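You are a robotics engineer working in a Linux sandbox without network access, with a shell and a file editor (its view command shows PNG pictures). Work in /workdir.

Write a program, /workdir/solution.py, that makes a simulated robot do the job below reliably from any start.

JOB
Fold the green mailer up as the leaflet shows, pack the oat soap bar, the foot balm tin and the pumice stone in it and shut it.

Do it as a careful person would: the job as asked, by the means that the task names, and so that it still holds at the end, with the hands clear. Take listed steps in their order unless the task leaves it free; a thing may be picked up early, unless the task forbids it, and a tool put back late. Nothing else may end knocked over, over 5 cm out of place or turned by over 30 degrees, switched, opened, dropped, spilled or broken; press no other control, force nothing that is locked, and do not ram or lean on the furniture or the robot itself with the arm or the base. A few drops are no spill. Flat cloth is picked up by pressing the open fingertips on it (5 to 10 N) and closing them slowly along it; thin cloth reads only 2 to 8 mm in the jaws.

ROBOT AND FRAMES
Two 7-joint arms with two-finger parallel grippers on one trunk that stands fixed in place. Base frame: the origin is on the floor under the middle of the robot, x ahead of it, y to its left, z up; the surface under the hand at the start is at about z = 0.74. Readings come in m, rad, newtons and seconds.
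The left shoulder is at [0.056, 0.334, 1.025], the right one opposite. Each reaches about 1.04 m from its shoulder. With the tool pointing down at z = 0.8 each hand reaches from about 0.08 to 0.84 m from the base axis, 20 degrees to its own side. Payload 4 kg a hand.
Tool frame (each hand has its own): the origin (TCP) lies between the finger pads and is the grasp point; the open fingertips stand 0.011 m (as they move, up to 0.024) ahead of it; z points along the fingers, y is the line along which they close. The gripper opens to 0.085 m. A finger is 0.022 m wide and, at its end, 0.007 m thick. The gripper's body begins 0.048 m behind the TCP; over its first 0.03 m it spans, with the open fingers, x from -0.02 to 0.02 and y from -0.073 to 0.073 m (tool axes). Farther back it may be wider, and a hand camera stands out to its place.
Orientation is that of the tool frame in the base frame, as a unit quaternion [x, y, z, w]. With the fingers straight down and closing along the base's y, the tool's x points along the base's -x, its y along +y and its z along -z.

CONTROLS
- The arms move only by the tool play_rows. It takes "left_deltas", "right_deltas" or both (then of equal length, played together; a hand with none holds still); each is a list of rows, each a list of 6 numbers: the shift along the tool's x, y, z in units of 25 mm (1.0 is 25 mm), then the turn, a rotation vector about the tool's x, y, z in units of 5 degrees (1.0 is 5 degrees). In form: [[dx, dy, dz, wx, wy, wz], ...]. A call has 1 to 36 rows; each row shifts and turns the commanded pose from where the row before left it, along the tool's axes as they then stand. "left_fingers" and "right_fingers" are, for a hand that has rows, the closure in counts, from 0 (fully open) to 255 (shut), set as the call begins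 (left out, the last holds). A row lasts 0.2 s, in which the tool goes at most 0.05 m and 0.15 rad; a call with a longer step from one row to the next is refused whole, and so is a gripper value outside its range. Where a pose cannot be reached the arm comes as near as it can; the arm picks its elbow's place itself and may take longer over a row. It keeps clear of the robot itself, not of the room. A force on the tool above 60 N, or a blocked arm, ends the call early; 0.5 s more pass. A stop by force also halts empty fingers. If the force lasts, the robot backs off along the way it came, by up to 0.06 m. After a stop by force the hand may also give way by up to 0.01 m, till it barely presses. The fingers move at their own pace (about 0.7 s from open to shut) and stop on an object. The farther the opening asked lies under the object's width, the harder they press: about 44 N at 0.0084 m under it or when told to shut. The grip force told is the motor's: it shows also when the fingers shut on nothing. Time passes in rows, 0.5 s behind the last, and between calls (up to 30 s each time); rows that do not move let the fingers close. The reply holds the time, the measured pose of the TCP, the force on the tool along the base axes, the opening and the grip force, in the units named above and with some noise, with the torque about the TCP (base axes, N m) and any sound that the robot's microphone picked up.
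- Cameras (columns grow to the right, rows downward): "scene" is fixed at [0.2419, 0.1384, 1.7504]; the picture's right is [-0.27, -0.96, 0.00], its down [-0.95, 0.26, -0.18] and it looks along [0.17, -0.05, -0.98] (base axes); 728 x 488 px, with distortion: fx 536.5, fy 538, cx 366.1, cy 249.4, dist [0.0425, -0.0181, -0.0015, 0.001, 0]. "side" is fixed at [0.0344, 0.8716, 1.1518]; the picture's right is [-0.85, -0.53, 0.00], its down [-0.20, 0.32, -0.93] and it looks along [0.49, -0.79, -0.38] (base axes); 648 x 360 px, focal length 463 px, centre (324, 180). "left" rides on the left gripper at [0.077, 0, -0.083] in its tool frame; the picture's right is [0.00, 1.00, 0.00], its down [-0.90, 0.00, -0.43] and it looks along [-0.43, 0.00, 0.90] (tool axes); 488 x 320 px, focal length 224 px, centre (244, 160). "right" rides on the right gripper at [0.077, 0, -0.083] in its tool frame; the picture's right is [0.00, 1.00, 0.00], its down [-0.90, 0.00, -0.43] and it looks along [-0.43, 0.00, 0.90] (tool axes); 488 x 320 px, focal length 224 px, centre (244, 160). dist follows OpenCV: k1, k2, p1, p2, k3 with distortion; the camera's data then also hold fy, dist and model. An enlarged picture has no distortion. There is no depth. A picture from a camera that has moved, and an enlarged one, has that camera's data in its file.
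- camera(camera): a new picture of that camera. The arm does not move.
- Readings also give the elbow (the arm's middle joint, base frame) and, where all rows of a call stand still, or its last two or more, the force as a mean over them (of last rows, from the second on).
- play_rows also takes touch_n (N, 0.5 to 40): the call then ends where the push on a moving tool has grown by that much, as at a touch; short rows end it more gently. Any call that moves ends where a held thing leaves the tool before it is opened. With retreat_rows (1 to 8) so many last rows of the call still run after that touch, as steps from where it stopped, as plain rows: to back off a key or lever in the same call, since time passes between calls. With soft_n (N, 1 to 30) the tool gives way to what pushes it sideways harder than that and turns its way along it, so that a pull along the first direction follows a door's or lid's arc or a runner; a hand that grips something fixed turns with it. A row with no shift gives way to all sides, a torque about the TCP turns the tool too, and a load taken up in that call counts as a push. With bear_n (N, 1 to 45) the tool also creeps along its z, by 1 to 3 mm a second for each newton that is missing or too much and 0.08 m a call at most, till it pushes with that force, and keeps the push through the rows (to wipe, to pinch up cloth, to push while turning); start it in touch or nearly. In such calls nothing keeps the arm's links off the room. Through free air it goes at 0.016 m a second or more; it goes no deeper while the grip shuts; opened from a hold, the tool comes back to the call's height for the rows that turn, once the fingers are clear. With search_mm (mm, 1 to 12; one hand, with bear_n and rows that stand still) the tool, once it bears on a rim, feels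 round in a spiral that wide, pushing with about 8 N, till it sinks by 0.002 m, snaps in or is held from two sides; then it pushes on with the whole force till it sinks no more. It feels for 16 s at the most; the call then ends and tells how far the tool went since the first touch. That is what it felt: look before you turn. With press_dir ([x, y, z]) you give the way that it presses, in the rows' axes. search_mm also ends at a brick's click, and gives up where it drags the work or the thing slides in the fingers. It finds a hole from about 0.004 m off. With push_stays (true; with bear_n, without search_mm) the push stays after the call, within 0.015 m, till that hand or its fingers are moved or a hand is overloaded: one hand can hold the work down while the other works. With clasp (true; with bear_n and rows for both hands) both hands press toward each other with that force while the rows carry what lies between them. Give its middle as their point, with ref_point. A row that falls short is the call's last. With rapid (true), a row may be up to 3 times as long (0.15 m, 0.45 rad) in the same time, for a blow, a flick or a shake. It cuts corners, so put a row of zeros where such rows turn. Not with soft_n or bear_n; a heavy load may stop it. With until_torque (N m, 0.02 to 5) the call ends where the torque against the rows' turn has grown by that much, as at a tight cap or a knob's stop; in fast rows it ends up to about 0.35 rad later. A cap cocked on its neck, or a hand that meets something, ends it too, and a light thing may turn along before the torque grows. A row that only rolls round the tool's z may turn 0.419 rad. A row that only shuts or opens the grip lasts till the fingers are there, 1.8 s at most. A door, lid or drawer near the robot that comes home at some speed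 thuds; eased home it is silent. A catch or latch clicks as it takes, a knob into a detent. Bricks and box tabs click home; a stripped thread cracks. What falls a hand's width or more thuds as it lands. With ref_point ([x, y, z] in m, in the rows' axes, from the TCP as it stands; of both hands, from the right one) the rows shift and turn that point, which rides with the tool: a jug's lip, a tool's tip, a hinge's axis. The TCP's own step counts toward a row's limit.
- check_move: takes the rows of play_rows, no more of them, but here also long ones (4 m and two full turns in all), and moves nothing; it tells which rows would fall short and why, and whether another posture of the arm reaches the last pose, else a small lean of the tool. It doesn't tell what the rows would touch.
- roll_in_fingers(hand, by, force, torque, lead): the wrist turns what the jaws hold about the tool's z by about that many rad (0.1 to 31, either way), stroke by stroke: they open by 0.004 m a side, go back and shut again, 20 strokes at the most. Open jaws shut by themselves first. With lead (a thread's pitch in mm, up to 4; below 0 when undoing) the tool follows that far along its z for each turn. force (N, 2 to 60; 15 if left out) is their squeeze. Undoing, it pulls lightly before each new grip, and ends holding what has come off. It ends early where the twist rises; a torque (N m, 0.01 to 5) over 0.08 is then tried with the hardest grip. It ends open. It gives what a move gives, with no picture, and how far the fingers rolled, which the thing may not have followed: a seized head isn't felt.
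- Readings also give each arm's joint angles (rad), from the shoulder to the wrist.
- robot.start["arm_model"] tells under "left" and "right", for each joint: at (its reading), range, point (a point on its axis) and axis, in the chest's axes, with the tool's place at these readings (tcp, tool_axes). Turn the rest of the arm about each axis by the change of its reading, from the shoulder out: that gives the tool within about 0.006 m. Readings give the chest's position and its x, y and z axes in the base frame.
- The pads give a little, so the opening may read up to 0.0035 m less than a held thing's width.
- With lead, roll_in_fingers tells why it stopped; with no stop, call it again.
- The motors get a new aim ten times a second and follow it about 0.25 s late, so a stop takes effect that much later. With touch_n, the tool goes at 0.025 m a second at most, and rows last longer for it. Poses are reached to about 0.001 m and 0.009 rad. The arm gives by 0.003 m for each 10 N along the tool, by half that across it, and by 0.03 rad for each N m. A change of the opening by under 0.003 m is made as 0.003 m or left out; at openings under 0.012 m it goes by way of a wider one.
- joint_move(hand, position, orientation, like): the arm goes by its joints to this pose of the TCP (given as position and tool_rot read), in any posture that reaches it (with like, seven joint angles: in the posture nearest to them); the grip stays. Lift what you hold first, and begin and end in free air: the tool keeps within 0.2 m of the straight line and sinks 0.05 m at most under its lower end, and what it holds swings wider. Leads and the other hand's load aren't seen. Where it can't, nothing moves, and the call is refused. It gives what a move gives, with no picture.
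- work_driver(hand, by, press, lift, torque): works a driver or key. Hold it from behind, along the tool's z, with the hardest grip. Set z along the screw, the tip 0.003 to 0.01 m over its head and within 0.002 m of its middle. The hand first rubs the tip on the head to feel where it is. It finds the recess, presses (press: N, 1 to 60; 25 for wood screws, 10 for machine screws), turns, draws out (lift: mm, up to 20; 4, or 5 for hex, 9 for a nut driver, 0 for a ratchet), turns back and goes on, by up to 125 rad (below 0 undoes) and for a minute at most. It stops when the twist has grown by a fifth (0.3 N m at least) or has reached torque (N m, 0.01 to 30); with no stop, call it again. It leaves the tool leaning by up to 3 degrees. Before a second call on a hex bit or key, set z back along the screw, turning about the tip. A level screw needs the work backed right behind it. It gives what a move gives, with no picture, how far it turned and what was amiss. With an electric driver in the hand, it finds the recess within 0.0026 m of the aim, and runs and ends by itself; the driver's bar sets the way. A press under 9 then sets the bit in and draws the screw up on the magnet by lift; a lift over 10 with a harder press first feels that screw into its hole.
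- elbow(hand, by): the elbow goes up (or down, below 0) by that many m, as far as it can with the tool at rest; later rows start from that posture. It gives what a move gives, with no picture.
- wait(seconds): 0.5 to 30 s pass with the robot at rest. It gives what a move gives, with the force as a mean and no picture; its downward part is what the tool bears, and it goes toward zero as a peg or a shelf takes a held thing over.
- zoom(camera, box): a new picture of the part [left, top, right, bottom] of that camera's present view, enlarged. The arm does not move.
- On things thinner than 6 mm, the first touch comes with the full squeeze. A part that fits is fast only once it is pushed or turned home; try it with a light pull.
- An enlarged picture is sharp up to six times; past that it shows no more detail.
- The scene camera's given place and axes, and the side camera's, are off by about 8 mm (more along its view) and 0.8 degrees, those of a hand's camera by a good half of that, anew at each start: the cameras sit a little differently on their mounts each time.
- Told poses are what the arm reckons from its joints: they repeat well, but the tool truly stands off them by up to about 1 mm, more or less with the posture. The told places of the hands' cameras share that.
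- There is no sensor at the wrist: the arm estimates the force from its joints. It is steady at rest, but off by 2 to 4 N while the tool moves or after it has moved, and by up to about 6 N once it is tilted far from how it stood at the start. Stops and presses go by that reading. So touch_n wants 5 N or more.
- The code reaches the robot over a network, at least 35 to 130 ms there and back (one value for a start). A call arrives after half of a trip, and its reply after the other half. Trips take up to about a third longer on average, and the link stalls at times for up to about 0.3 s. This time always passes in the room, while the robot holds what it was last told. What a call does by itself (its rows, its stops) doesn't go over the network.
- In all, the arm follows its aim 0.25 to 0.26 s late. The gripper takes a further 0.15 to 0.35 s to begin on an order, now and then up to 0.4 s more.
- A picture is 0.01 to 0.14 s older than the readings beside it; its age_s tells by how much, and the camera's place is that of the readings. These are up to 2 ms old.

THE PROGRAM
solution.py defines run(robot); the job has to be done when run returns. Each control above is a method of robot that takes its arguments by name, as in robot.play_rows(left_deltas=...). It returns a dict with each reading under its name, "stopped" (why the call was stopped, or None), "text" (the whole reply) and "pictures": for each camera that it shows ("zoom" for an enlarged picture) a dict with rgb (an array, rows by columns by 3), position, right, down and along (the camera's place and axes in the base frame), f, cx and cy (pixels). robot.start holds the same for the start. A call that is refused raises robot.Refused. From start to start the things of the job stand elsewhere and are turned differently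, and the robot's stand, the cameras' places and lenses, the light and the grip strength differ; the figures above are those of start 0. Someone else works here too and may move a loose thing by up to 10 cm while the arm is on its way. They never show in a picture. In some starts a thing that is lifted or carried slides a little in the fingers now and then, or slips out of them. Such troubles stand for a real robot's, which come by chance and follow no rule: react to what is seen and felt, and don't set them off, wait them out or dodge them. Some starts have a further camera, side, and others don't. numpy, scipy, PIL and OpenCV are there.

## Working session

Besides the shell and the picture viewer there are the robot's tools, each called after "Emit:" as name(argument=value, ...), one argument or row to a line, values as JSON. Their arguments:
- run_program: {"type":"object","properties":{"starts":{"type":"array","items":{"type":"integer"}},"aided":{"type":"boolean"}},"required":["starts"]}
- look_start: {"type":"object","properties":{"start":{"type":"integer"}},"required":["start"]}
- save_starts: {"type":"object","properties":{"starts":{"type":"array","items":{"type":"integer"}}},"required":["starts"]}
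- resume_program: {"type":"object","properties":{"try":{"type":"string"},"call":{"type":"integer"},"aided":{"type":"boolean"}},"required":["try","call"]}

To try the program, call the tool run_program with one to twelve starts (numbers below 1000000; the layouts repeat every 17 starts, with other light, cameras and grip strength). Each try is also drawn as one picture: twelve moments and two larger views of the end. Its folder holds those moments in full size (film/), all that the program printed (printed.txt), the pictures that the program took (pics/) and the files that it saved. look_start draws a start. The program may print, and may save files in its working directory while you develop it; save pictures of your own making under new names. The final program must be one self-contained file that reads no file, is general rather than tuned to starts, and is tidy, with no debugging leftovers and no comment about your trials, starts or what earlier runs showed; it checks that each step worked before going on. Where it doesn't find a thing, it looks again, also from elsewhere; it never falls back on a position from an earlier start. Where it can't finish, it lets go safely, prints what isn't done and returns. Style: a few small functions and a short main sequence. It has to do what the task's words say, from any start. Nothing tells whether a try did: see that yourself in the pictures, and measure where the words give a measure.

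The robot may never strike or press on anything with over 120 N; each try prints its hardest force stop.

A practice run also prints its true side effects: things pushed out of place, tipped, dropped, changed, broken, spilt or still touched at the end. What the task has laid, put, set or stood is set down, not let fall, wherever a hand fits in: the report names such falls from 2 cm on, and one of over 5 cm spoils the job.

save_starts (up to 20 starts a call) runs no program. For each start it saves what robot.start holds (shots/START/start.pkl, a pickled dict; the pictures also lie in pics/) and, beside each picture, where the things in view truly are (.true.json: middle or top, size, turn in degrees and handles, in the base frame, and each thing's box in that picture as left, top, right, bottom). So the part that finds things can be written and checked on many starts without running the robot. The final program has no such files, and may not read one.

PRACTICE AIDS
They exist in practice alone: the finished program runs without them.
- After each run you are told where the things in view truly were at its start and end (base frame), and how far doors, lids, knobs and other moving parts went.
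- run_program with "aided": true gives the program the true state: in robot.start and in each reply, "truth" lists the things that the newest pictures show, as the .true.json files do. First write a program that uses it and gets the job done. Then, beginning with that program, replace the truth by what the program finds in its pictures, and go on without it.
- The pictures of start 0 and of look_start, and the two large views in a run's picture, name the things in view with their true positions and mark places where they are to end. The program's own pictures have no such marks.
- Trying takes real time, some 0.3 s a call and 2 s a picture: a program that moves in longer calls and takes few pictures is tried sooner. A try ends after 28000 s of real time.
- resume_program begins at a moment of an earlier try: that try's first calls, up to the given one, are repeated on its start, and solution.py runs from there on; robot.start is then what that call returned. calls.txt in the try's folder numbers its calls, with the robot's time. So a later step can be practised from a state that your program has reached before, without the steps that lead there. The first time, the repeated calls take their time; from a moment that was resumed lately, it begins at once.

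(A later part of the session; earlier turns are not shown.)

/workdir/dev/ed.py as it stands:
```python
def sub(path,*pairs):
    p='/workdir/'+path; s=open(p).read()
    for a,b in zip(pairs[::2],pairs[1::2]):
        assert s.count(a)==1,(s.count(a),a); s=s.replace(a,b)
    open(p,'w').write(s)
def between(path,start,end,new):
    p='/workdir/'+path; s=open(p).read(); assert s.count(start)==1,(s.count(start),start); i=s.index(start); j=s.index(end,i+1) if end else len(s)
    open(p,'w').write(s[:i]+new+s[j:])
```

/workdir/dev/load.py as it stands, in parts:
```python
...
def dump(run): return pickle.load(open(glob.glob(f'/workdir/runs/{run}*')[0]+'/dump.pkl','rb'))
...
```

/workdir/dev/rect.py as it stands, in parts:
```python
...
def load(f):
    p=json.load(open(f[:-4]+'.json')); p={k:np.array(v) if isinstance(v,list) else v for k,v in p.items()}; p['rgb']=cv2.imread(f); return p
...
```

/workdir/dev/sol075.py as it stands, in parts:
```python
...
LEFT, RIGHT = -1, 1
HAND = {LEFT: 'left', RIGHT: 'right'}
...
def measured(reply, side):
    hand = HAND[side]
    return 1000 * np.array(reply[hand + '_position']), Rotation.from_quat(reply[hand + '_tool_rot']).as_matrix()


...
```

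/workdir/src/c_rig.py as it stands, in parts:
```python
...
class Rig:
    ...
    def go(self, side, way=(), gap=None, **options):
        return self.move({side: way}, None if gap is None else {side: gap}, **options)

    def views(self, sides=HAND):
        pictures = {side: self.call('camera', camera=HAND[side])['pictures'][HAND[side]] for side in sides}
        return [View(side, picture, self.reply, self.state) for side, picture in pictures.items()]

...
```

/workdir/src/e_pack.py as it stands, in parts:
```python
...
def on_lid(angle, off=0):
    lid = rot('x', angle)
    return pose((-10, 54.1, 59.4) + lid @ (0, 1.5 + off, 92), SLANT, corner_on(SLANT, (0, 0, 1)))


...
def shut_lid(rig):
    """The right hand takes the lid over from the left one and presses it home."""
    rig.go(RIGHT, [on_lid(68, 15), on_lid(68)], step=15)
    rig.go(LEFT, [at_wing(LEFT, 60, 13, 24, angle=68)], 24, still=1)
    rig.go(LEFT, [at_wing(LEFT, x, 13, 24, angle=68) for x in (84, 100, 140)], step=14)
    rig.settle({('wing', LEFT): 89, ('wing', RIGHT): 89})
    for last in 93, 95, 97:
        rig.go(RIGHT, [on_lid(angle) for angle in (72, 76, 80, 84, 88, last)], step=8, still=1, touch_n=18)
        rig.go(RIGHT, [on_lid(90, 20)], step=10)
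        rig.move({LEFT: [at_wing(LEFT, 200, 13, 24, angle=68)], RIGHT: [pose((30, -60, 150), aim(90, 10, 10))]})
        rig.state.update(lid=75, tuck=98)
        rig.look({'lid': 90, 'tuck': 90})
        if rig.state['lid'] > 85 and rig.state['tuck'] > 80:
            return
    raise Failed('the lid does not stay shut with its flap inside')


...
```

```bash
cd /workdir && cat > dev/drift3.py <<'E'
import pickle,sys,glob,re,numpy as np,collections
from scipy.spatial.transform import Rotation as Rot
np.set_printoptions(precision=1,suppress=True,linewidth=220,floatmode='fixed',sign=' ')
A=collections.OrderedDict()
for d in sorted(sum((glob.glob(f'runs/{p}*') for p in sys.argv[1:]),[])):
    D=pickle.load(open(d+'/dump.pkl','rb')); step=''; W={}
    for l in open(d+'/log.txt'):
        if l.startswith('== '): step=l[3:].strip()
        m=re.match(r'\[(\d+)\] \d+s (\w+):(\d+)',l)
        if m: W[int(m[1])]=(step,m[2],m[3])
    for n,name,k,r,_ in D['calls']:
        if name!='play_rows' or n not in D['snaps']: continue
        S=D['snaps'][n]; B=Rot.from_euler('z',S['state'].get('yaw',0),degrees=True).as_matrix()
        for s,h in((-1,'left'),(1,'right')):
            if h+'_deltas' in k:
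                p,R=S['goal'][s]
                A.setdefault(W[n]+(h[0],),[]).append(np.r_[B.T@(np.array(r[h+'_position'])*1000-p),np.degrees((Rot.from_quat(r[h+'_tool_rot'])*Rot.from_matrix(R).inv()).magnitude())])
last=None
for k,v in A.items():
    v=np.array(v)
    if len(v)>=10 and v[:,:3].std(0).max()>.7: print('%-14s %-12s %4s %s'%k,len(v),v.mean(0),v.std(0),abs(v[:,:3]).max(0))
E
python3 dev/drift3.py 074
```

```text
square_up      slide         696 l 26 [ 0.1  1.0  7.0  0.7] [ 2.3  2.8  0.2  0.3] [ 4.7  5.5  7.3]
square_up      slide         696 r 26 [-0.5  1.0  7.2  0.8] [ 1.8  3.6  0.2  0.3] [ 5.0  6.5  7.8]
raise_front    slide         696 l 13 [-0.7 -1.4  6.9  0.4] [ 0.5  0.8  0.2  0.1] [ 2.0  2.3  7.3]
raise_front    slide         696 r 13 [-1.9 -2.2  7.3  0.6] [ 0.4  1.4  0.1  0.1] [ 2.4  3.7  7.6]
roll_left_wall pinch         888 l 62 [-0.6 -0.4  1.5  0.3] [ 0.7  0.5  1.1  0.2] [ 2.3  2.0  3.7]
roll_left_wall seat          900 l 10 [-1.2 -0.4  0.9  0.2] [ 0.7  0.4  0.9  0.1] [ 2.1  1.1  3.0]
roll_left_wall seat          903 l 10 [-0.8  0.0  5.8  0.5] [ 0.4  0.7  4.8  0.3] [  1.4   1.4  14.8]
roll_right_wall pinch         888 r 61 [-0.4  0.0  2.1  0.4] [ 0.7  0.5  1.3  0.2] [ 2.6  1.4  4.4]
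roll_right_wall seat          900 r 11 [ 0.0  0.2  1.6  0.2] [ 0.5  0.3  1.2  0.1] [ 1.2  0.7  4.4]
roll_right_wall seat          903 r 12 [-0.3  0.7  5.8  0.3] [ 0.4  0.6  4.3  0.2] [  1.0   1.7  17.4]
finish_box     finish_box    928 l 12 [-0.6 -0.7  0.3  0.2] [ 0.8  0.5  0.5  0.1] [ 2.2  1.9  1.1]
finish_box     finish_box    930 l 12 [-0.7 -0.8  0.4  0.2] [ 0.8  0.5  0.5  0.1] [ 1.8  1.6  1.3]
finish_box     press_top     947 r 57 [-1.2 -0.1 14.5  0.5] [ 0.4  0.5  3.7  0.2] [  1.9   1.0  20.7]
finish_box     press_top     947 l 30 [ 0.7 -0.5 11.2  0.3] [ 0.6  0.7  2.0  0.1] [  1.7   1.7  14.7]
hold_lid       hold_lid      968 l 12 [-0.8 -0.8  0.2  0.3] [ 0.8  0.5  0.6  0.1] [ 1.8  1.7  1.1]
hold_lid       hold_lid      969 l 12 [-0.6 -1.0  0.3  0.3] [ 0.8  0.5  0.5  0.1] [ 1.7  1.9  1.5]
hold_lid       hold_lid      970 l 12 [-0.8 -0.9  0.5  0.2] [ 0.8  0.6  0.5  0.1] [ 2.2  1.9  1.6]
hold_lid       hold_lid      972 l 12 [-0.8 -0.9  0.5  0.2] [ 0.7  0.6  0.4  0.1] [ 2.1  2.1  1.6]
pack           look_in      1128 r 48 [ 0.2 -0.5  0.4  0.3] [ 0.5  0.7  0.8  0.1] [ 1.0  2.8  3.1]
pack           look_in      1129 r 48 [ 0.2 -0.4  0.3  0.3] [ 0.5  0.7  0.7  0.1] [ 1.2  1.7  1.8]
pack           locate       1016 r 36 [ 0.3 -0.9 -0.0  0.3] [ 0.5  0.8  0.9  0.1] [ 1.5  3.2  1.9]
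pack           pick         1061 r 37 [ 0.1 -0.9  0.0  0.2] [ 0.5  0.8  0.9  0.1] [ 1.2  2.6  1.8]
pack           pick         1066 r 36 [ 0.2 -0.8 -0.0  0.2] [ 0.6  0.7  0.9  0.1] [ 1.3  2.6  1.6]
pack           lower         993 r 73 [ 0.2 -0.6  0.3  0.2] [ 0.5  0.7  0.9  0.1] [ 1.5  3.1  3.0]
pack           pick         1070 r 36 [ 0.2 -0.9  0.3  0.2] [ 0.5  0.7  0.9  0.1] [ 1.2  3.0  2.0]
pack           pick         1073 r 36 [ 0.2 -0.8  0.4  0.2] [ 0.5  0.7  0.9  0.1] [ 1.1  3.0  2.1]
pack           carry        1089 r 36 [-0.1 -0.6  0.3  0.3] [ 0.5  0.6  0.8  0.1] [ 1.2  2.3  2.0]
pack           carry        1091 r 36 [ 0.2 -0.3  0.2  0.3] [ 0.5  0.7  0.8  0.1] [ 1.0  1.7  2.6]
pack           set_down     1117 r 36 [ 0.2 -0.4  0.3  0.3] [ 0.5  0.7  0.9  0.1] [ 1.4  1.6  3.0]
pack           set_down     1118 r 36 [ 0.2 -0.4  0.4  0.3] [ 0.5  0.7  0.8  0.1] [ 1.1  1.9  2.9]
pack           set_down     1121 r 24 [ 0.5 -0.4  0.3  0.3] [ 0.5  0.6  0.7  0.1] [ 1.2  1.6  2.0]
pack           set_down     1123 r 24 [ 0.3 -0.4  0.8  0.3] [ 0.6  0.7  0.7  0.1] [ 1.5  1.7  2.7]
bend_tuck      bend_tuck    1196 r 12 [ 0.2 -0.4  0.4  0.3] [ 0.7  0.8  0.9  0.1] [ 1.6  1.8  1.8]
bend_tuck      bend_tuck    1197 r 12 [ 0.0 -1.0  3.3  0.4] [ 0.5  0.9  0.9  0.2] [ 1.1  2.5  5.9]
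bend_tuck      bend_tuck    1198 r 12 [ 0.7 -0.5  0.2  0.3] [ 0.5  0.8  0.8  0.1] [ 1.7  1.8  2.0]
fold_wings     fold_wings   1238 l 12 [-0.9 -0.7  0.3  0.2] [ 0.7  0.6  0.5  0.1] [ 2.2  1.9  1.4]
fold_wings     fold_wings   1239 l 12 [-0.9 -0.9  0.5  0.2] [ 0.8  0.6  0.6  0.1] [ 2.6  2.1  1.6]
fold_wings     hold_tuck    1208 l 12 [-0.4 -0.9  0.3  0.3] [ 0.8  0.5  0.5  0.1] [ 1.6  2.2  1.3]
fold_wings     hold_tuck    1209 l 12 [-0.6 -1.1  0.8  0.2] [ 0.8  0.6  0.5  0.1] [ 1.6  2.5  1.8]
fold_wings     fold_wing    1220 r 12 [ 0.0 -0.7 -0.1  0.3] [ 0.6  0.7  0.9  0.1] [ 1.1  1.8  2.2]
fold_wings     fold_wing    1222 r 12 [ 0.5 -0.5 -0.1  0.2] [ 0.6  0.7  0.8  0.1] [ 1.3  1.5  2.0]
fold_wings     fold_wing    1224 r 12 [ 0.4 -1.1 -0.2  0.3] [ 0.6  0.7  0.8  0.2] [ 1.5  2.2  2.0]
fold_wings     fold_wing    1225 r 12 [ 0.6 -0.6  0.2  0.3] [ 0.7  0.5  0.9  0.1] [ 1.9  1.4  2.3]
fold_wings     fold_wing    1226 r 12 [ 0.9 -0.2 -0.1  0.3] [ 0.6  0.7  1.0  0.1] [ 2.0  1.3  2.3]
fold_wings     fold_wing    1227 r 12 [ 0.7 -0.9 -0.2  0.3] [ 0.6  0.7  0.8  0.1] [ 1.6  2.0  1.7]
fold_wings     fold_wing    1228 r 12 [ 0.5 -0.7 -0.1  0.3] [ 0.5  0.7  0.7  0.1] [ 1.2  1.6  1.4]
fold_wings     fold_wings   1245 l 12 [-0.8 -1.2  0.5  0.3] [ 0.7  0.7  0.5  0.1] [ 1.8  2.4  1.7]
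fold_wings     hold_tuck    1208 r 12 [ 0.2 -0.5 -0.2  0.3] [ 0.5  0.7  0.9  0.1] [ 1.0  1.4  2.3]
fold_wings     hold_tuck    1209 r 12 [ 0.3 -0.6  0.8  0.3] [ 0.6  0.7  0.8  0.2] [ 1.2  2.0  2.3]
fold_wings     fold_wing    1220 l 12 [-0.7 -0.9  0.7  0.3] [ 0.9  0.7  0.5  0.1] [ 2.6  1.9  1.6]
fold_wings     fold_wing    1222 l 12 [-1.0 -1.0  0.3  0.2] [ 0.8  0.5  0.5  0.1] [ 1.9  1.8  1.2]
fold_wings     fold_wing    1224 l 12 [-1.3 -1.4  0.5  0.3] [ 0.8  0.6  0.6  0.1] [ 2.5  2.4  2.1]
fold_wings     fold_wing    1225 l 12 [-0.6 -1.8  0.6  0.3] [ 1.0  0.7  0.4  0.1] [ 2.5  2.8  1.8]
fold_wings     fold_wing    1226 l 12 [-1.3 -0.8  0.7  0.2] [ 0.8  0.7  0.6  0.1] [ 2.4  2.1  2.0]
fold_wings     fold_wings   1244 r 12 [ 0.6 -0.6  0.1  0.3] [ 0.6  0.7  1.1  0.2] [ 1.5  1.7  2.2]
fold_wings     fold_wings   1245 r 12 [ 0.6 -0.7 -0.4  0.4] [ 0.5  0.7  0.9  0.1] [ 1.3  2.5  1.6]
fold_wings     fold_wings   1246 l 12 [-1.1 -0.7  0.6  0.2] [ 0.8  0.6  0.3  0.1] [ 2.8  1.7  1.3]
fold_wings     fold_wings   1246 r 12 [ 0.3 -0.8 -0.3  0.2] [ 0.5  0.8  0.9  0.1] [ 1.1  2.0  1.8]
fold_wings     fold_wings   1250 l 12 [-1.0 -1.2  0.5  0.2] [ 0.9  0.5  0.5  0.1] [ 2.6  2.1  1.3]
fold_wings     fold_wings   1250 r 12 [ 0.4 -0.6 -0.2  0.3] [ 0.5  0.7  0.8  0.1] [ 1.4  1.7  1.7]
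fold_wings     fold_wings   1251 l 12 [-1.5 -1.4  0.5  0.2] [ 0.8  0.7  0.6  0.1] [ 3.0  2.7  1.6]
fold_wings     fold_wings   1251 r 12 [ 0.8 -0.1 -0.1  0.2] [ 0.6  0.7  0.9  0.1] [ 1.8  1.2  1.8]
fold_wings     fold_wings   1252 r 12 [ 0.8 -0.7  0.1  0.3] [ 0.6  0.6  0.9  0.2] [ 2.1  1.7  2.2]
tuck_in        tuck_in      1257 r 12 [ 1.0 -1.0  0.6  0.4] [ 0.7  0.8  0.6  0.1] [ 2.2  2.1  2.0]
tuck_in        tuck_in      1258 r 12 [ 0.8 -1.0 -0.0  0.3] [ 0.7  0.6  0.8  0.1] [ 2.4  2.1  1.7]
tuck_in        tuck_in      1259 r 12 [ 0.7 -0.9  0.2  0.4] [ 0.6  0.7  0.9  0.1] [ 1.6  2.6  2.2]
tuck_in        tuck_in      1260 r 12 [ 0.5 -0.5  0.4  0.3] [ 0.8  0.8  0.7  0.1] [ 1.9  1.8  1.6]
tuck_in        tuck_in      1263 r 12 [ 0.8 -0.3 -0.0  0.3] [ 0.9  0.8  0.8  0.1] [ 2.2  1.5  1.9]
tuck_in        tuck_in      1267 r 12 [ 0.6 -0.0  0.4  0.3] [ 0.9  1.0  1.1  0.2] [ 2.4  2.0  1.9]
tuck_in        tuck_in      1268 r 12 [ 0.4 -4.0 -1.7  0.6] [ 0.6  0.9  0.8  0.1] [ 1.9  5.0  3.5]
tuck_in        tuck_in      1269 l 12 [-1.0  0.1  0.9  0.4] [ 0.7  0.7  0.4  0.1] [ 2.1  1.2  1.7]
tuck_in        tuck_in      1269 r 12 [-0.1 -3.9 -1.3  0.6] [ 0.5  0.9  0.8  0.1] [ 1.0  5.3  2.5]
tuck_in        tuck_in      1271 r 12 [ 0.0 -0.3 -0.0  0.3] [ 0.7  0.7  0.9  0.1] [ 1.3  1.3  1.9]
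shut_lid       shut_lid     1282 r 12 [-0.1  0.3  0.4  0.3] [ 0.8  0.9  0.8  0.1] [ 1.5  2.3  2.5]
shut_lid       shut_lid     1287 r 12 [-0.1 -0.2  0.3  0.2] [ 0.6  0.7  1.0  0.1] [ 1.4  1.5  2.7]
shut_lid       shut_lid     1288 r 12 [-0.0 -0.0 -0.1  0.3] [ 0.8  0.7  0.9  0.1] [ 1.6  1.2  2.1]
shut_lid       shut_lid     1289 l 12 [-1.7 -0.9  0.2  0.3] [ 0.7  0.5  0.4  0.1] [ 2.9  1.9  1.2]
shut_lid       shut_lid     1289 r 12 [ 0.2  0.1 -0.3  0.3] [ 0.7  0.7  1.1  0.2] [ 1.4  1.6  2.7]
shut_lid       let_go        610 r 12 [ 0.2  0.1 -0.3  0.3] [ 0.7  0.6  1.0  0.1] [ 1.4  1.5  2.1]
shut_lid       let_go        615 r 12 [ 0.3  0.2 -0.3  0.2] [ 0.7  0.6  0.9  0.1] [ 1.3  1.7  2.2]
```

```bash
cd /workdir && python3 - <<'E'
import sys; sys.path.insert(0,'dev')
from ed import sub
sub('src/c_rig.py', '''    def views(self, sides=HAND):
''', '''    def true_up(self, side):
        """Takes a free hand's measured place as its aim, so that the small errors of earlier moves do not carry on."""
        self.goal[side] = measured(self.reply, side)[0], self.goal[side][1]

    def views(self, sides=HAND):
''')
sub('src/e_pack.py', '''    rig.go(RIGHT, [on_lid(68, 15), on_lid(68)], step=15)
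''', '''    rig.go(RIGHT, [on_lid(68, 15)], step=15, still=1)
    rig.true_up(RIGHT)
    rig.go(RIGHT, [on_lid(68)], step=15)
''', 'for last in 93, 95, 97:', 'for last in 93.5, 95, 97:')
E
grep -n -A14 '^def shut_lid' src/e_pack.py; python3 dev/mk.py resume 074_start149 shut_lid
```

```text
329:def shut_lid(rig):
330-    """The right hand takes the lid over from the left one and presses it home."""
331-    rig.go(RIGHT, [on_lid(68, 15)], step=15, still=1)
332-    rig.true_up(RIGHT)
333-    rig.go(RIGHT, [on_lid(68)], step=15)
334-    rig.go(LEFT, [at_wing(LEFT, 60, 13, 24, angle=68)], 24, still=1)
335-    rig.go(LEFT, [at_wing(LEFT, x, 13, 24, angle=68) for x in (84, 100, 140)], step=14)
336-    rig.settle({('wing', LEFT): 89, ('wing', RIGHT): 89})
337-    for last in 93.5, 95, 97:
338-        rig.go(RIGHT, [on_lid(angle) for angle in (72, 76, 80, 84, 88, last)], step=8, still=1, touch_n=18)
339-        rig.go(RIGHT, [on_lid(90, 20)], step=10)
340-        rig.move({LEFT: [at_wing(LEFT, 200, 13, 24, angle=68)], RIGHT: [pose((30, -60, 150), aim(90, 10, 10))]})
341-        rig.state.update(lid=75, tuck=98)
342-        rig.look({'lid': 90, 'tuck': 90})
343-        if rig.state['lid'] > 85 and rig.state['tuck'] > 80:
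074_start149 call 324
```

Emit:
resume_program(
  try="074_start149",
  call=324,
  aided=true,
)

```text
start 149: the program ran to its end; ended at 491 s after 11 calls; force stops 0; side effects: none; picture: runs/076_start149/film.png
truly, at the start (base frame, m): green mailer middle [0.481, 0.254, 0.741], turned -138.0 degrees; oat soap bar middle [0.447, -0.108, 0.755], turned -75.0 degrees; green mailer inside top [0.483, 0.251, 0.743], turned -138.0 degrees; foot balm tin middle [0.522, -0.088, 0.754], turned -75.0 degrees; pumice stone middle [0.598, -0.069, 0.755], turned -75.0 degrees; green mailer left front ear middle [0.507, 0.387, 0.741], turned to -0.0 degrees (shut 90.0, open 0.0); green mailer left outer wall middle [0.568, 0.332, 0.741], turned to -0.0 degrees (shut 90.0, open 0.0); green mailer front wall middle [0.426, 0.315, 0.741], turned to 0.0 degrees (shut 90.0, open 0.0); green mailer left wall top middle [0.592, 0.354, 0.741], turned to 0.0 degrees (shut 90.0, open 0.0); green mailer left inner wall middle [0.616, 0.375, 0.741], turned to 0.0 degrees (shut 90.0, open 0.0); gift tray middle [0.522, -0.088, 0.746], turned -75.0 degrees; green mailer left back ear middle [0.616, 0.265, 0.741], turned to 0.0 degrees (shut 90.0, open 0.0); green mailer back wall middle [0.536, 0.192, 0.741], turned to -0.0 degrees (shut 90.0, open 0.0); green mailer right lid wing middle [0.518, 0.065, 0.741], turned to 0.0 degrees (shut 90.0, open 0.0); green mailer right front ear middle [0.345, 0.242, 0.741], turned to -0.0 degrees (shut 90.0, open 0.0); green mailer right outer wall middle [0.393, 0.175, 0.741], turned to -0.0 degrees (shut 90.0, open 0.0)
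truly, at the end (base frame, m): green mailer middle [0.468, 0.218, 0.741], turned -82.0 degrees; oat soap bar middle [0.477, 0.169, 0.754], turned 7.0 degrees; green mailer inside top [0.472, 0.219, 0.743], turned -82.0 degrees; foot balm tin middle [0.449, 0.216, 0.754], turned -69.0 degrees; pumice stone middle [0.463, 0.265, 0.754], turned 8.0 degrees; green mailer right wall top middle [0.479, 0.134, 0.799], turned to 92.7 degrees (shut 90.0, open 0.0); green mailer lid middle [0.468, 0.218, 0.798], turned to 91.0 degrees (shut 90.0, open 0.0); green mailer front wall middle [0.414, 0.211, 0.77], turned to 89.3 degrees (shut 90.0, open 0.0); green mailer tuck flap middle [0.417, 0.211, 0.77], turned to 88.6 degrees (shut 90.0, open 0.0); green mailer right front ear middle [0.449, 0.13, 0.769], turned to 89.5 degrees (shut 90.0, open 0.0); green mailer right lid wing middle [0.479, 0.141, 0.776], turned to 88.9 degrees (shut 90.0, open 0.0); green mailer right inner wall middle [0.479, 0.137, 0.771], turned to 86.6 degrees (shut 90.0, open 0.0); green mailer right outer wall middle [0.48, 0.13, 0.771], turned to 89.5 degrees (shut 90.0, open 0.0); green mailer left wall top middle [0.456, 0.302, 0.799], turned to 91.3 degrees (shut 90.0, open 0.0); green mailer right back ear middle [0.509, 0.138, 0.769], turned to 89.5 degrees (shut 90.0, open 0.0); green mailer back wall middle [0.521, 0.225, 0.771], turned to 91.1 degrees (shut 90.0, open 0.0)
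truly, parts that move: green mailer left front ear turns from 90 (shut) to 0 (open) degrees: -0 at the start, -0 to 163.8 on the way, 89.5 at the end; green mailer left outer wall turns from 90 (shut) to 0 (open) degrees: -0 at the start, -0 to 90.4 on the way, 89.5 at the end; green mailer front wall turns from 90 (shut) to 0 (open) degrees: 0 at the start, 0 to 92.1 on the way, 89.3 at the end; green mailer left wall top turns from 90 (shut) to 0 (open) degrees: 0 at the start, 0 to 99.1 on the way, 91.3 at the end; green mailer left inner wall turns from 90 (shut) to 0 (open) degrees: 0 at the start, 0 to 106 on the way, 88 at the end; green mailer left back ear turns from 90 (shut) to 0 (open) degrees: 0 at the start, 0 to 165.7 on the way, 89.5 at the end; green mailer back wall turns from 90 (shut) to 0 (open) degrees: -0 at the start, -0 to 91.3 on the way, 91.1 at the end; green mailer right lid wing turns from 90 (shut) to 0 (open) degrees: 0 at the start, 0 to 124.7 on the way, 88.9 at the end
DONE
```

```bash
cd /workdir && python3 dev/mk.py final && cp solution.py dev/sol077.py && diff dev/sol075.py solution.py
```

```text
572a573,576
>     def true_up(self, side):
>         """Takes a free hand's measured place as its aim, so that the small errors of earlier moves do not carry on."""
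>         self.goal[side] = measured(self.reply, side)[0], self.goal[side][1]
> 
1282c1286,1288
<     rig.go(RIGHT, [on_lid(68, 15), on_lid(68)], step=15)
---
>     rig.go(RIGHT, [on_lid(68, 15)], step=15, still=1)
>     rig.true_up(RIGHT)
>     rig.go(RIGHT, [on_lid(68)], step=15)
1286c1292
<     for last in 93, 95, 97:
---
>     for last in 93.5, 95, 97:
```

Emit:
run_program(
  starts=[171,172,173,174,175,176,177,178,179,180,181,182],
)

```text
start 171: the program ran to its end; ended at 480 s after 319 calls; force stops 0; side effects: none; picture: runs/077_start171/film.png
truly, at the start (base frame, m): green mailer middle [0.368, 0.275, 0.741], turned -120.0 degrees; oat soap bar middle [0.339, -0.006, 0.755], turned -109.0 degrees; green mailer inside top [0.372, 0.273, 0.743], turned -120.0 degrees; foot balm tin middle [0.413, -0.032, 0.754], turned -109.0 degrees; pumice stone middle [0.486, -0.057, 0.755], turned -109.0 degrees; green mailer left back ear middle [0.493, 0.328, 0.741], turned to 0.0 degrees (shut 90.0, open 0.0); green mailer left outer wall middle [0.427, 0.377, 0.741], turned to -0.0 degrees (shut 90.0, open 0.0); green mailer left wall top middle [0.443, 0.405, 0.741], turned to 0.0 degrees (shut 90.0, open 0.0); green mailer left inner wall middle [0.459, 0.432, 0.741], turned to 0.0 degrees (shut 90.0, open 0.0); green mailer left lid wing middle [0.56, 0.278, 0.741], turned to 0.0 degrees (shut 90.0, open 0.0); gift tray middle [0.413, -0.032, 0.746], turned -109.0 degrees; green mailer back wall middle [0.44, 0.234, 0.741], turned to -0.0 degrees (shut 90.0, open 0.0); green mailer left front ear middle [0.352, 0.41, 0.741], turned to -0.0 degrees (shut 90.0, open 0.0); green mailer lid middle [0.511, 0.193, 0.741], turned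 to -0.0 degrees (shut 90.0, open 0.0); green mailer right lid wing middle [0.462, 0.108, 0.741], turned to 0.0 degrees (shut 90.0, open 0.0); green mailer right back ear middle [0.384, 0.14, 0.741], turned to 0.0 degrees (shut 90.0, open 0.0)
truly, at the end (base frame, m): green mailer middle [0.479, 0.221, 0.741], turned -85.0 degrees; oat soap bar middle [0.488, 0.173, 0.754], turned 5.0 degrees; green mailer inside top [0.483, 0.222, 0.743], turned -85.0 degrees; foot balm tin middle [0.463, 0.22, 0.754], turned -108.0 degrees; pumice stone middle [0.476, 0.27, 0.754], turned 6.0 degrees; green mailer right wall top middle [0.487, 0.136, 0.799], turned to 93.0 degrees (shut 90.0, open 0.0); green mailer lid middle [0.479, 0.221, 0.797], turned to 91.2 degrees (shut 90.0, open 0.0); green mailer front wall middle [0.424, 0.216, 0.77], turned to 89.3 degrees (shut 90.0, open 0.0); green mailer tuck flap middle [0.427, 0.216, 0.77], turned to 88.3 degrees (shut 90.0, open 0.0); green mailer right front ear middle [0.456, 0.134, 0.769], turned to 89.5 degrees (shut 90.0, open 0.0); green mailer right lid wing middle [0.486, 0.144, 0.776], turned to 88.9 degrees (shut 90.0, open 0.0); green mailer right inner wall middle [0.486, 0.14, 0.771], turned to 86.3 degrees (shut 90.0, open 0.0); green mailer right outer wall middle [0.487, 0.133, 0.771], turned to 89.5 degrees (shut 90.0, open 0.0); green mailer left wall top middle [0.471, 0.306, 0.799], turned to 92.9 degrees (shut 90.0, open 0.0); green mailer right back ear middle [0.516, 0.139, 0.769], turned to 89.5 degrees (shut 90.0, open 0.0); green mailer left outer wall middle [0.47, 0.309, 0.771], turned to 89.5 degrees (shut 90.0, open 0.0)
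truly, parts that move: green mailer left back ear turns from 90 (shut) to 0 (open) degrees: 0 at the start, 0 to 161.8 on the way, 89.5 at the end; green mailer left outer wall turns from 90 (shut) to 0 (open) degrees: -0 at the start, -0 to 90.4 on the way, 89.5 at the end; green mailer left wall top turns from 90 (shut) to 0 (open) degrees: 0 at the start, 0 to 99.3 on the way, 92.9 at the end; green mailer left inner wall turns from 90 (shut) to 0 (open) degrees: 0 at the start, 0 to 106.1 on the way, 86.4 at the end; green mailer left lid wing turns from 90 (shut) to 0 (open) degrees: 0 at the start, -0.3 to 158.7 on the way, 88.9 at the end; green mailer back wall turns from 90 (shut) to 0 (open) degrees: -0 at the start, -0 to 91.3 on the way, 91.1 at the end; green mailer left front ear turns from 90 (shut) to 0 (open) degrees: -0 at the start, -0 to 162.4 on the way, 89.5 at the end; green mailer lid turns from 90 (shut) to 0 (open) degrees: -0 at the start, -0 to 91.2 on the way, 91.2 at the end
The mailer is folded, packed and shut.

start 172: the program ran to its end; ended at 489 s after 328 calls; force stops 0; side effects: none; picture: runs/077_start172/film.png
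truly, at the start (base frame, m): green mailer middle [0.327, 0.173, 0.741], turned -98.0 degrees; oat soap bar middle [0.364, -0.155, 0.755], turned -71.0 degrees; green mailer inside top [0.331, 0.172, 0.743], turned -98.0 degrees; foot balm tin middle [0.437, -0.129, 0.754], turned -71.0 degrees; pumice stone middle [0.511, -0.103, 0.755], turned -71.0 degrees; green mailer left lid wing middle [0.504, 0.248, 0.741], turned to 0.0 degrees (shut 90.0, open 0.0); green mailer lid middle [0.49, 0.15, 0.741], turned to -0.0 degrees (shut 90.0, open 0.0); green mailer left back ear middle [0.423, 0.269, 0.741], turned to 0.0 degrees (shut 90.0, open 0.0); green mailer back wall middle [0.41, 0.161, 0.741], turned to -0.0 degrees (shut 90.0, open 0.0); green mailer tuck flap middle [0.567, 0.14, 0.741], turned to -0.0 degrees (shut 90.0, open 0.0); gift tray middle [0.437, -0.129, 0.746], turned -71.0 degrees; green mailer right lid wing middle [0.477, 0.053, 0.741], turned to 0.0 degrees (shut 90.0, open 0.0); green mailer left outer wall middle [0.343, 0.289, 0.741], turned to -0.0 degrees (shut 90.0, open 0.0); green mailer left wall top middle [0.348, 0.321, 0.741], turned to 0.0 degrees (shut 90.0, open 0.0); green mailer right back ear middle [0.393, 0.054, 0.741], turned to 0.0 degrees (shut 90.0, open 0.0); green mailer left inner wall middle [0.352, 0.353, 0.741], turned to 0.0 degrees (shut 90.0, open 0.0)
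truly, at the end (base frame, m): green mailer middle [0.437, 0.209, 0.741], turned -87.0 degrees; oat soap bar middle [0.439, 0.161, 0.754], turned 2.0 degrees; green mailer inside top [0.441, 0.21, 0.743], turned -87.0 degrees; foot balm tin middle [0.415, 0.208, 0.754], turned -68.0 degrees; pumice stone middle [0.432, 0.259, 0.754], turned 2.0 degrees; green mailer right wall top middle [0.442, 0.124, 0.799], turned to 92.8 degrees (shut 90.0, open 0.0); green mailer lid middle [0.437, 0.209, 0.797], turned to 91.3 degrees (shut 90.0, open 0.0); green mailer front wall middle [0.383, 0.206, 0.77], turned to 89.2 degrees (shut 90.0, open 0.0); green mailer tuck flap middle [0.386, 0.207, 0.769], turned to 88.2 degrees (shut 90.0, open 0.0); green mailer right front ear middle [0.411, 0.123, 0.769], turned to 89.5 degrees (shut 90.0, open 0.0); green mailer right lid wing middle [0.442, 0.132, 0.776], turned to 88.9 degrees (shut 90.0, open 0.0); green mailer right inner wall middle [0.441, 0.128, 0.771], turned to 86.5 degrees (shut 90.0, open 0.0); green mailer right outer wall middle [0.442, 0.121, 0.771], turned to 89.5 degrees (shut 90.0, open 0.0); green mailer left wall top middle [0.432, 0.294, 0.799], turned to 92.6 degrees (shut 90.0, open 0.0); green mailer right back ear middle [0.471, 0.126, 0.769], turned to 89.5 degrees (shut 90.0, open 0.0); green mailer back wall middle [0.49, 0.212, 0.771], turned to 91.2 degrees (shut 90.0, open 0.0)
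truly, parts that move: green mailer left lid wing turns from 90 (shut) to 0 (open) degrees: 0 at the start, -0.2 to 149.9 on the way, 88.9 at the end; green mailer lid turns from 90 (shut) to 0 (open) degrees: -0 at the start, -0.6 to 91.3 on the way, 91.3 at the end; green mailer left back ear turns from 90 (shut) to 0 (open) degrees: 0 at the start, 0 to 160.8 on the way, 89.5 at the end; green mailer back wall turns from 90 (shut) to 0 (open) degrees: -0 at the start, -0 to 91.3 on the way, 91.2 at the end; green mailer tuck flap turns from 90 (shut) to 0 (open) degrees: -0 at the start, -0.2 to 119.2 on the way, 88.2 at the end; green mailer right lid wing turns from 90 (shut) to 0 (open) degrees: 0 at the start, 0 to 135.2 on the way, 88.9 at the end; green mailer left outer wall turns from 90 (shut) to 0 (open) degrees: -0 at the start, -0 to 90.4 on the way, 89.5 at the end; green mailer left wall top turns from 90 (shut) to 0 (open) degrees: 0 at the start, 0 to 99.3 on the way, 92.6 at the end
The mailer is folded, packed and shut.

start 173: the program ran to its end; ended at 494 s after 343 calls; force stops 0; side effects: none; picture: runs/077_start173/film.png
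truly, at the start (base frame, m): green mailer middle [0.559, 0.158, 0.741], turned -29.0 degrees; oat soap bar middle [0.543, -0.148, 0.755], turned -120.0 degrees; green mailer inside top [0.561, 0.161, 0.743], turned -29.0 degrees; foot balm tin middle [0.61, -0.187, 0.754], turned -120.0 degrees; pumice stone middle [0.678, -0.226, 0.755], turned -120.0 degrees; green mailer left back ear middle [0.504, 0.282, 0.741], turned to 0.0 degrees (shut 90.0, open 0.0); green mailer left outer wall middle [0.456, 0.215, 0.741], turned to -0.0 degrees (shut 90.0, open 0.0); green mailer left wall top middle [0.428, 0.23, 0.741], turned to -0.0 degrees (shut 90.0, open 0.0); green mailer left inner wall middle [0.4, 0.246, 0.741], turned to 0.0 degrees (shut 90.0, open 0.0); green mailer back wall middle [0.6, 0.231, 0.741], turned to -0.0 degrees (shut 90.0, open 0.0); green mailer left lid wing middle [0.553, 0.35, 0.741], turned to 0.0 degrees (shut 90.0, open 0.0); green mailer left front ear middle [0.425, 0.139, 0.741], turned to -0.0 degrees (shut 90.0, open 0.0); green mailer lid middle [0.639, 0.302, 0.741], turned to -0.0 degrees (shut 90.0, open 0.0); green mailer front wall middle [0.519, 0.085, 0.741], turned to 0.0 degrees (shut 90.0, open 0.0); gift tray middle [0.61, -0.187, 0.746], turned -120.0 degrees; green mailer right back ear middle [0.694, 0.176, 0.741], turned to 0.0 degrees (shut 90.0, open 0.0)
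truly, at the end (base frame, m): green mailer middle [0.514, 0.225, 0.741], turned -81.0 degrees; oat soap bar middle [0.524, 0.175, 0.754], turned 8.0 degrees; green mailer inside top [0.518, 0.225, 0.743], turned -81.0 degrees; foot balm tin middle [0.495, 0.224, 0.754], turned -112.0 degrees; pumice stone middle [0.505, 0.272, 0.754], turned 10.0 degrees; green mailer right wall top middle [0.528, 0.141, 0.799], turned to 92.7 degrees (shut 90.0, open 0.0); green mailer lid middle [0.514, 0.225, 0.797], turned to 91.3 degrees (shut 90.0, open 0.0); green mailer front wall middle [0.46, 0.216, 0.77], turned to 89.3 degrees (shut 90.0, open 0.0); green mailer tuck flap middle [0.463, 0.216, 0.769], turned to 88.3 degrees (shut 90.0, open 0.0); green mailer right front ear middle [0.498, 0.136, 0.769], turned to 89.5 degrees (shut 90.0, open 0.0); green mailer right lid wing middle [0.527, 0.149, 0.776], turned to 88.9 degrees (shut 90.0, open 0.0); green mailer right inner wall middle [0.527, 0.145, 0.771], turned to 86.6 degrees (shut 90.0, open 0.0); green mailer right outer wall middle [0.528, 0.137, 0.771], turned to 89.5 degrees (shut 90.0, open 0.0); green mailer left wall top middle [0.5, 0.309, 0.8], turned to 89.1 degrees (shut 90.0, open 0.0); green mailer right back ear middle [0.557, 0.146, 0.769], turned to 89.5 degrees (shut 90.0, open 0.0); green mailer left outer wall middle [0.499, 0.312, 0.771], turned to 89.5 degrees (shut 90.0, open 0.0)
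truly, parts that move: green mailer left back ear turns from 90 (shut) to 0 (open) degrees: 0 at the start, 0 to 165 on the way, 89.5 at the end; green mailer left outer wall turns from 90 (shut) to 0 (open) degrees: -0 at the start, -0 to 90.4 on the way, 89.5 at the end; green mailer left wall top turns from 90 (shut) to 0 (open) degrees: -0 at the start, -0 to 99.3 on the way, 89.1 at the end; green mailer left inner wall turns from 90 (shut) to 0 (open) degrees: 0 at the start, 0 to 108.7 on the way, 90.2 at the end; green mailer back wall turns from 90 (shut) to 0 (open) degrees: -0 at the start, -0 to 91.3 on the way, 91.2 at the end; green mailer left lid wing turns from 90 (shut) to 0 (open) degrees: 0 at the start, -0.5 to 158.4 on the way, 94.7 at the end; green mailer left front ear turns from 90 (shut) to 0 (open) degrees: -0 at the start, -0 to 163.5 on the way, 89.5 at the end; green mailer lid turns from 90 (shut) to 0 (open) degrees: -0 at the start, -0.7 to 91.3 on the way, 91.3 at the end
The mailer is folded, packed and shut.

start 174: the program ran to its end; ended at 493 s after 323 calls; force stops 0; side effects: none; picture: runs/077_start174/film.png
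truly, at the start (base frame, m): green mailer middle [0.497, 0.214, 0.741], turned -51.0 degrees; oat soap bar middle [0.52, -0.063, 0.755], turned 79.0 degrees; green mailer inside top [0.501, 0.216, 0.743], turned -51.0 degrees; foot balm tin middle [0.443, -0.048, 0.754], turned 79.0 degrees; pumice stone middle [0.367, -0.032, 0.755], turned 79.0 degrees; green mailer left lid wing middle [0.563, 0.394, 0.741], turned to 0.0 degrees (shut 90.0, open 0.0); gift tray middle [0.443, -0.048, 0.746], turned 79.0 degrees; green mailer left back ear middle [0.492, 0.349, 0.741], turned to 0.0 degrees (shut 90.0, open 0.0); green mailer lid middle [0.625, 0.318, 0.741], turned to -0.0 degrees (shut 90.0, open 0.0); green mailer back wall middle [0.562, 0.266, 0.741], turned to -0.0 degrees (shut 90.0, open 0.0); green mailer tuck flap middle [0.685, 0.367, 0.741], turned to -0.0 degrees (shut 90.0, open 0.0); green mailer left wall top middle [0.402, 0.329, 0.741], turned to 0.0 degrees (shut 90.0, open 0.0); green mailer left outer wall middle [0.423, 0.304, 0.741], turned to -0.0 degrees (shut 90.0, open 0.0); green mailer left inner wall middle [0.382, 0.354, 0.741], turned to 0.0 degrees (shut 90.0, open 0.0); green mailer right front ear middle [0.503, 0.078, 0.741], turned to -0.0 degrees (shut 90.0, open 0.0); green mailer front wall middle [0.434, 0.161, 0.741], turned to 0.0 degrees (shut 90.0, open 0.0)
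truly, at the end (base frame, m): green mailer middle [0.465, 0.223, 0.741], turned -85.0 degrees; oat soap bar middle [0.471, 0.172, 0.754], turned -176.0 degrees; green mailer inside top [0.469, 0.224, 0.743], turned -85.0 degrees; foot balm tin middle [0.447, 0.218, 0.754], turned 84.0 degrees; pumice stone middle [0.461, 0.269, 0.754], turned -174.0 degrees; green mailer right wall top middle [0.473, 0.138, 0.799], turned to 92.8 degrees (shut 90.0, open 0.0); green mailer lid middle [0.465, 0.223, 0.798], turned to 90.7 degrees (shut 90.0, open 0.0); green mailer tuck flap middle [0.413, 0.219, 0.771], turned to 88.9 degrees (shut 90.0, open 0.0); green mailer front wall middle [0.411, 0.218, 0.77], turned to 89.2 degrees (shut 90.0, open 0.0); green mailer right front ear middle [0.442, 0.136, 0.769], turned to 89.5 degrees (shut 90.0, open 0.0); green mailer right lid wing middle [0.472, 0.146, 0.777], turned to 88.9 degrees (shut 90.0, open 0.0); green mailer right inner wall middle [0.472, 0.142, 0.771], turned to 86.5 degrees (shut 90.0, open 0.0); green mailer right outer wall middle [0.473, 0.135, 0.771], turned to 89.5 degrees (shut 90.0, open 0.0); green mailer left wall top middle [0.457, 0.308, 0.799], turned to 92.7 degrees (shut 90.0, open 0.0); green mailer right back ear middle [0.502, 0.141, 0.769], turned to 89.5 degrees (shut 90.0, open 0.0); green mailer left outer wall middle [0.456, 0.311, 0.771], turned to 89.5 degrees (shut 90.0, open 0.0)
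truly, parts that move: green mailer left lid wing turns from 90 (shut) to 0 (open) degrees: 0 at the start, -0.7 to 154.4 on the way, 91.3 at the end; green mailer left back ear turns from 90 (shut) to 0 (open) degrees: 0 at the start, 0 to 161.7 on the way, 89.5 at the end; green mailer lid turns from 90 (shut) to 0 (open) degrees: -0 at the start, -0.4 to 90.7 on the way, 90.7 at the end; green mailer back wall turns from 90 (shut) to 0 (open) degrees: -0 at the start, -0 to 91.3 on the way, 91.3 at the end; green mailer tuck flap turns from 90 (shut) to 0 (open) degrees: -0 at the start, -0.6 to 121.7 on the way, 88.9 at the end; green mailer left wall top turns from 90 (shut) to 0 (open) degrees: 0 at the start, -0.2 to 99.2 on the way, 92.7 at the end; green mailer left outer wall turns from 90 (shut) to 0 (open) degrees: -0 at the start, -0 to 90.4 on the way, 89.5 at the end; green mailer left inner wall turns from 90 (shut) to 0 (open) degrees: 0 at the start, 0 to 103.6 on the way, 86.6 at the end
The mailer is folded, packed and shut.

start 175: the program ran to its end; ended at 490 s after 327 calls; force stops 0; side effects: none; picture: runs/077_start175/film.png
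truly, at the start (base frame, m): green mailer middle [0.368, 0.102, 0.741], turned -68.0 degrees; oat soap bar middle [0.313, -0.208, 0.755], turned -98.0 degrees; green mailer inside top [0.372, 0.103, 0.743], turned -68.0 degrees; foot balm tin middle [0.391, -0.218, 0.754], turned -98.0 degrees; pumice stone middle [0.468, -0.228, 0.755], turned -98.0 degrees; green mailer lid middle [0.52, 0.164, 0.741], turned to -0.0 degrees (shut 90.0, open 0.0); green mailer tuck flap middle [0.592, 0.193, 0.741], turned to -0.0 degrees (shut 90.0, open 0.0); green mailer back wall middle [0.445, 0.133, 0.741], turned to -0.0 degrees (shut 90.0, open 0.0); green mailer left lid wing middle [0.484, 0.255, 0.741], turned to 0.0 degrees (shut 90.0, open 0.0); green mailer right lid wing middle [0.558, 0.073, 0.741], turned to 0.0 degrees (shut 90.0, open 0.0); green mailer left back ear middle [0.403, 0.233, 0.741], turned to 0.0 degrees (shut 90.0, open 0.0); green mailer right back ear middle [0.485, 0.032, 0.741], turned to 0.0 degrees (shut 90.0, open 0.0); green mailer left outer wall middle [0.324, 0.21, 0.741], turned to -0.0 degrees (shut 90.0, open 0.0); green mailer right outer wall middle [0.412, -0.007, 0.741], turned to -0.0 degrees (shut 90.0, open 0.0); green mailer left wall top middle [0.311, 0.24, 0.741], turned to 0.0 degrees (shut 90.0, open 0.0); green mailer right wall top middle [0.425, -0.037, 0.741], turned to 0.0 degrees (shut 90.0, open 0.0)
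truly, at the end (base frame, m): green mailer middle [0.45, 0.215, 0.741], turned -84.0 degrees; oat soap bar middle [0.458, 0.167, 0.754], turned 5.0 degrees; green mailer inside top [0.454, 0.215, 0.743], turned -84.0 degrees; foot balm tin middle [0.432, 0.214, 0.754], turned -93.0 degrees; pumice stone middle [0.45, 0.264, 0.754], turned 6.0 degrees; green mailer right wall top middle [0.459, 0.13, 0.799], turned to 92.7 degrees (shut 90.0, open 0.0); green mailer lid middle [0.45, 0.215, 0.797], turned to 91.1 degrees (shut 90.0, open 0.0); green mailer front wall middle [0.396, 0.209, 0.77], turned to 89.2 degrees (shut 90.0, open 0.0); green mailer tuck flap middle [0.398, 0.209, 0.77], turned to 88.5 degrees (shut 90.0, open 0.0); green mailer right front ear middle [0.428, 0.127, 0.769], turned to 89.5 degrees (shut 90.0, open 0.0); green mailer right lid wing middle [0.459, 0.138, 0.776], turned to 88.9 degrees (shut 90.0, open 0.0); green mailer right inner wall middle [0.458, 0.134, 0.771], turned to 86.6 degrees (shut 90.0, open 0.0); green mailer right outer wall middle [0.459, 0.127, 0.771], turned to 89.5 degrees (shut 90.0, open 0.0); green mailer left wall top middle [0.44, 0.299, 0.799], turned to 92.7 degrees (shut 90.0, open 0.0); green mailer right back ear middle [0.488, 0.133, 0.769], turned to 89.5 degrees (shut 90.0, open 0.0); green mailer back wall middle [0.503, 0.22, 0.771], turned to 91.2 degrees (shut 90.0, open 0.0)
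truly, parts that move: green mailer lid turns from 90 (shut) to 0 (open) degrees: -0 at the start, -1.6 to 91.1 on the way, 91.1 at the end; green mailer tuck flap turns from 90 (shut) to 0 (open) degrees: -0 at the start, -1 to 118.7 on the way, 88.5 at the end; green mailer back wall turns from 90 (shut) to 0 (open) degrees: -0 at the start, -0 to 91.3 on the way, 91.2 at the end; green mailer left lid wing turns from 90 (shut) to 0 (open) degrees: 0 at the start, -0.7 to 145.1 on the way, 88.9 at the end; green mailer right lid wing turns from 90 (shut) to 0 (open) degrees: 0 at the start, 0 to 128.8 on the way, 88.9 at the end; green mailer left back ear turns from 90 (shut) to 0 (open) degrees: 0 at the start, 0 to 165.9 on the way, 89.5 at the end; green mailer right back ear turns from 90 (shut) to 0 (open) degrees: 0 at the start, 0 to 162.1 on the way, 89.5 at the end; green mailer left outer wall turns from 90 (shut) to 0 (open) degrees: -0 at the start, -0 to 90.4 on the way, 89.5 at the end
The mailer is folded, packed and shut.

start 176: the program ran to its end; ended at 455 s after 320 calls; force stops 0; side effects: none; picture: runs/077_start176/film.png
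truly, at the start (base frame, m): green mailer middle [0.388, 0.148, 0.741], turned -100.0 degrees; oat soap bar middle [0.516, -0.153, 0.755], turned 95.0 degrees; green mailer inside top [0.392, 0.147, 0.743], turned -100.0 degrees; foot balm tin middle [0.438, -0.16, 0.754], turned 95.0 degrees; pumice stone middle [0.36, -0.166, 0.755], turned 95.0 degrees; green mailer left lid wing middle [0.568, 0.215, 0.741], turned to 0.0 degrees (shut 90.0, open 0.0); green mailer left back ear middle [0.488, 0.24, 0.741], turned to 0.0 degrees (shut 90.0, open 0.0); gift tray middle [0.438, -0.16, 0.746], turned 95.0 degrees; green mailer left inner wall middle [0.42, 0.327, 0.741], turned to 0.0 degrees (shut 90.0, open 0.0); green mailer left wall top middle [0.415, 0.296, 0.741], turned to 0.0 degrees (shut 90.0, open 0.0); green mailer left outer wall middle [0.409, 0.264, 0.741], turned to -0.0 degrees (shut 90.0, open 0.0); green mailer lid middle [0.55, 0.119, 0.741], turned to -0.0 degrees (shut 90.0, open 0.0); green mailer back wall middle [0.47, 0.133, 0.741], turned to -0.0 degrees (shut 90.0, open 0.0); green mailer tuck flap middle [0.626, 0.105, 0.741], turned to -0.0 degrees (shut 90.0, open 0.0); green mailer right lid wing middle [0.533, 0.022, 0.741], turned to 0.0 degrees (shut 90.0, open 0.0); green mailer right back ear middle [0.449, 0.027, 0.741], turned to 0.0 degrees (shut 90.0, open 0.0)
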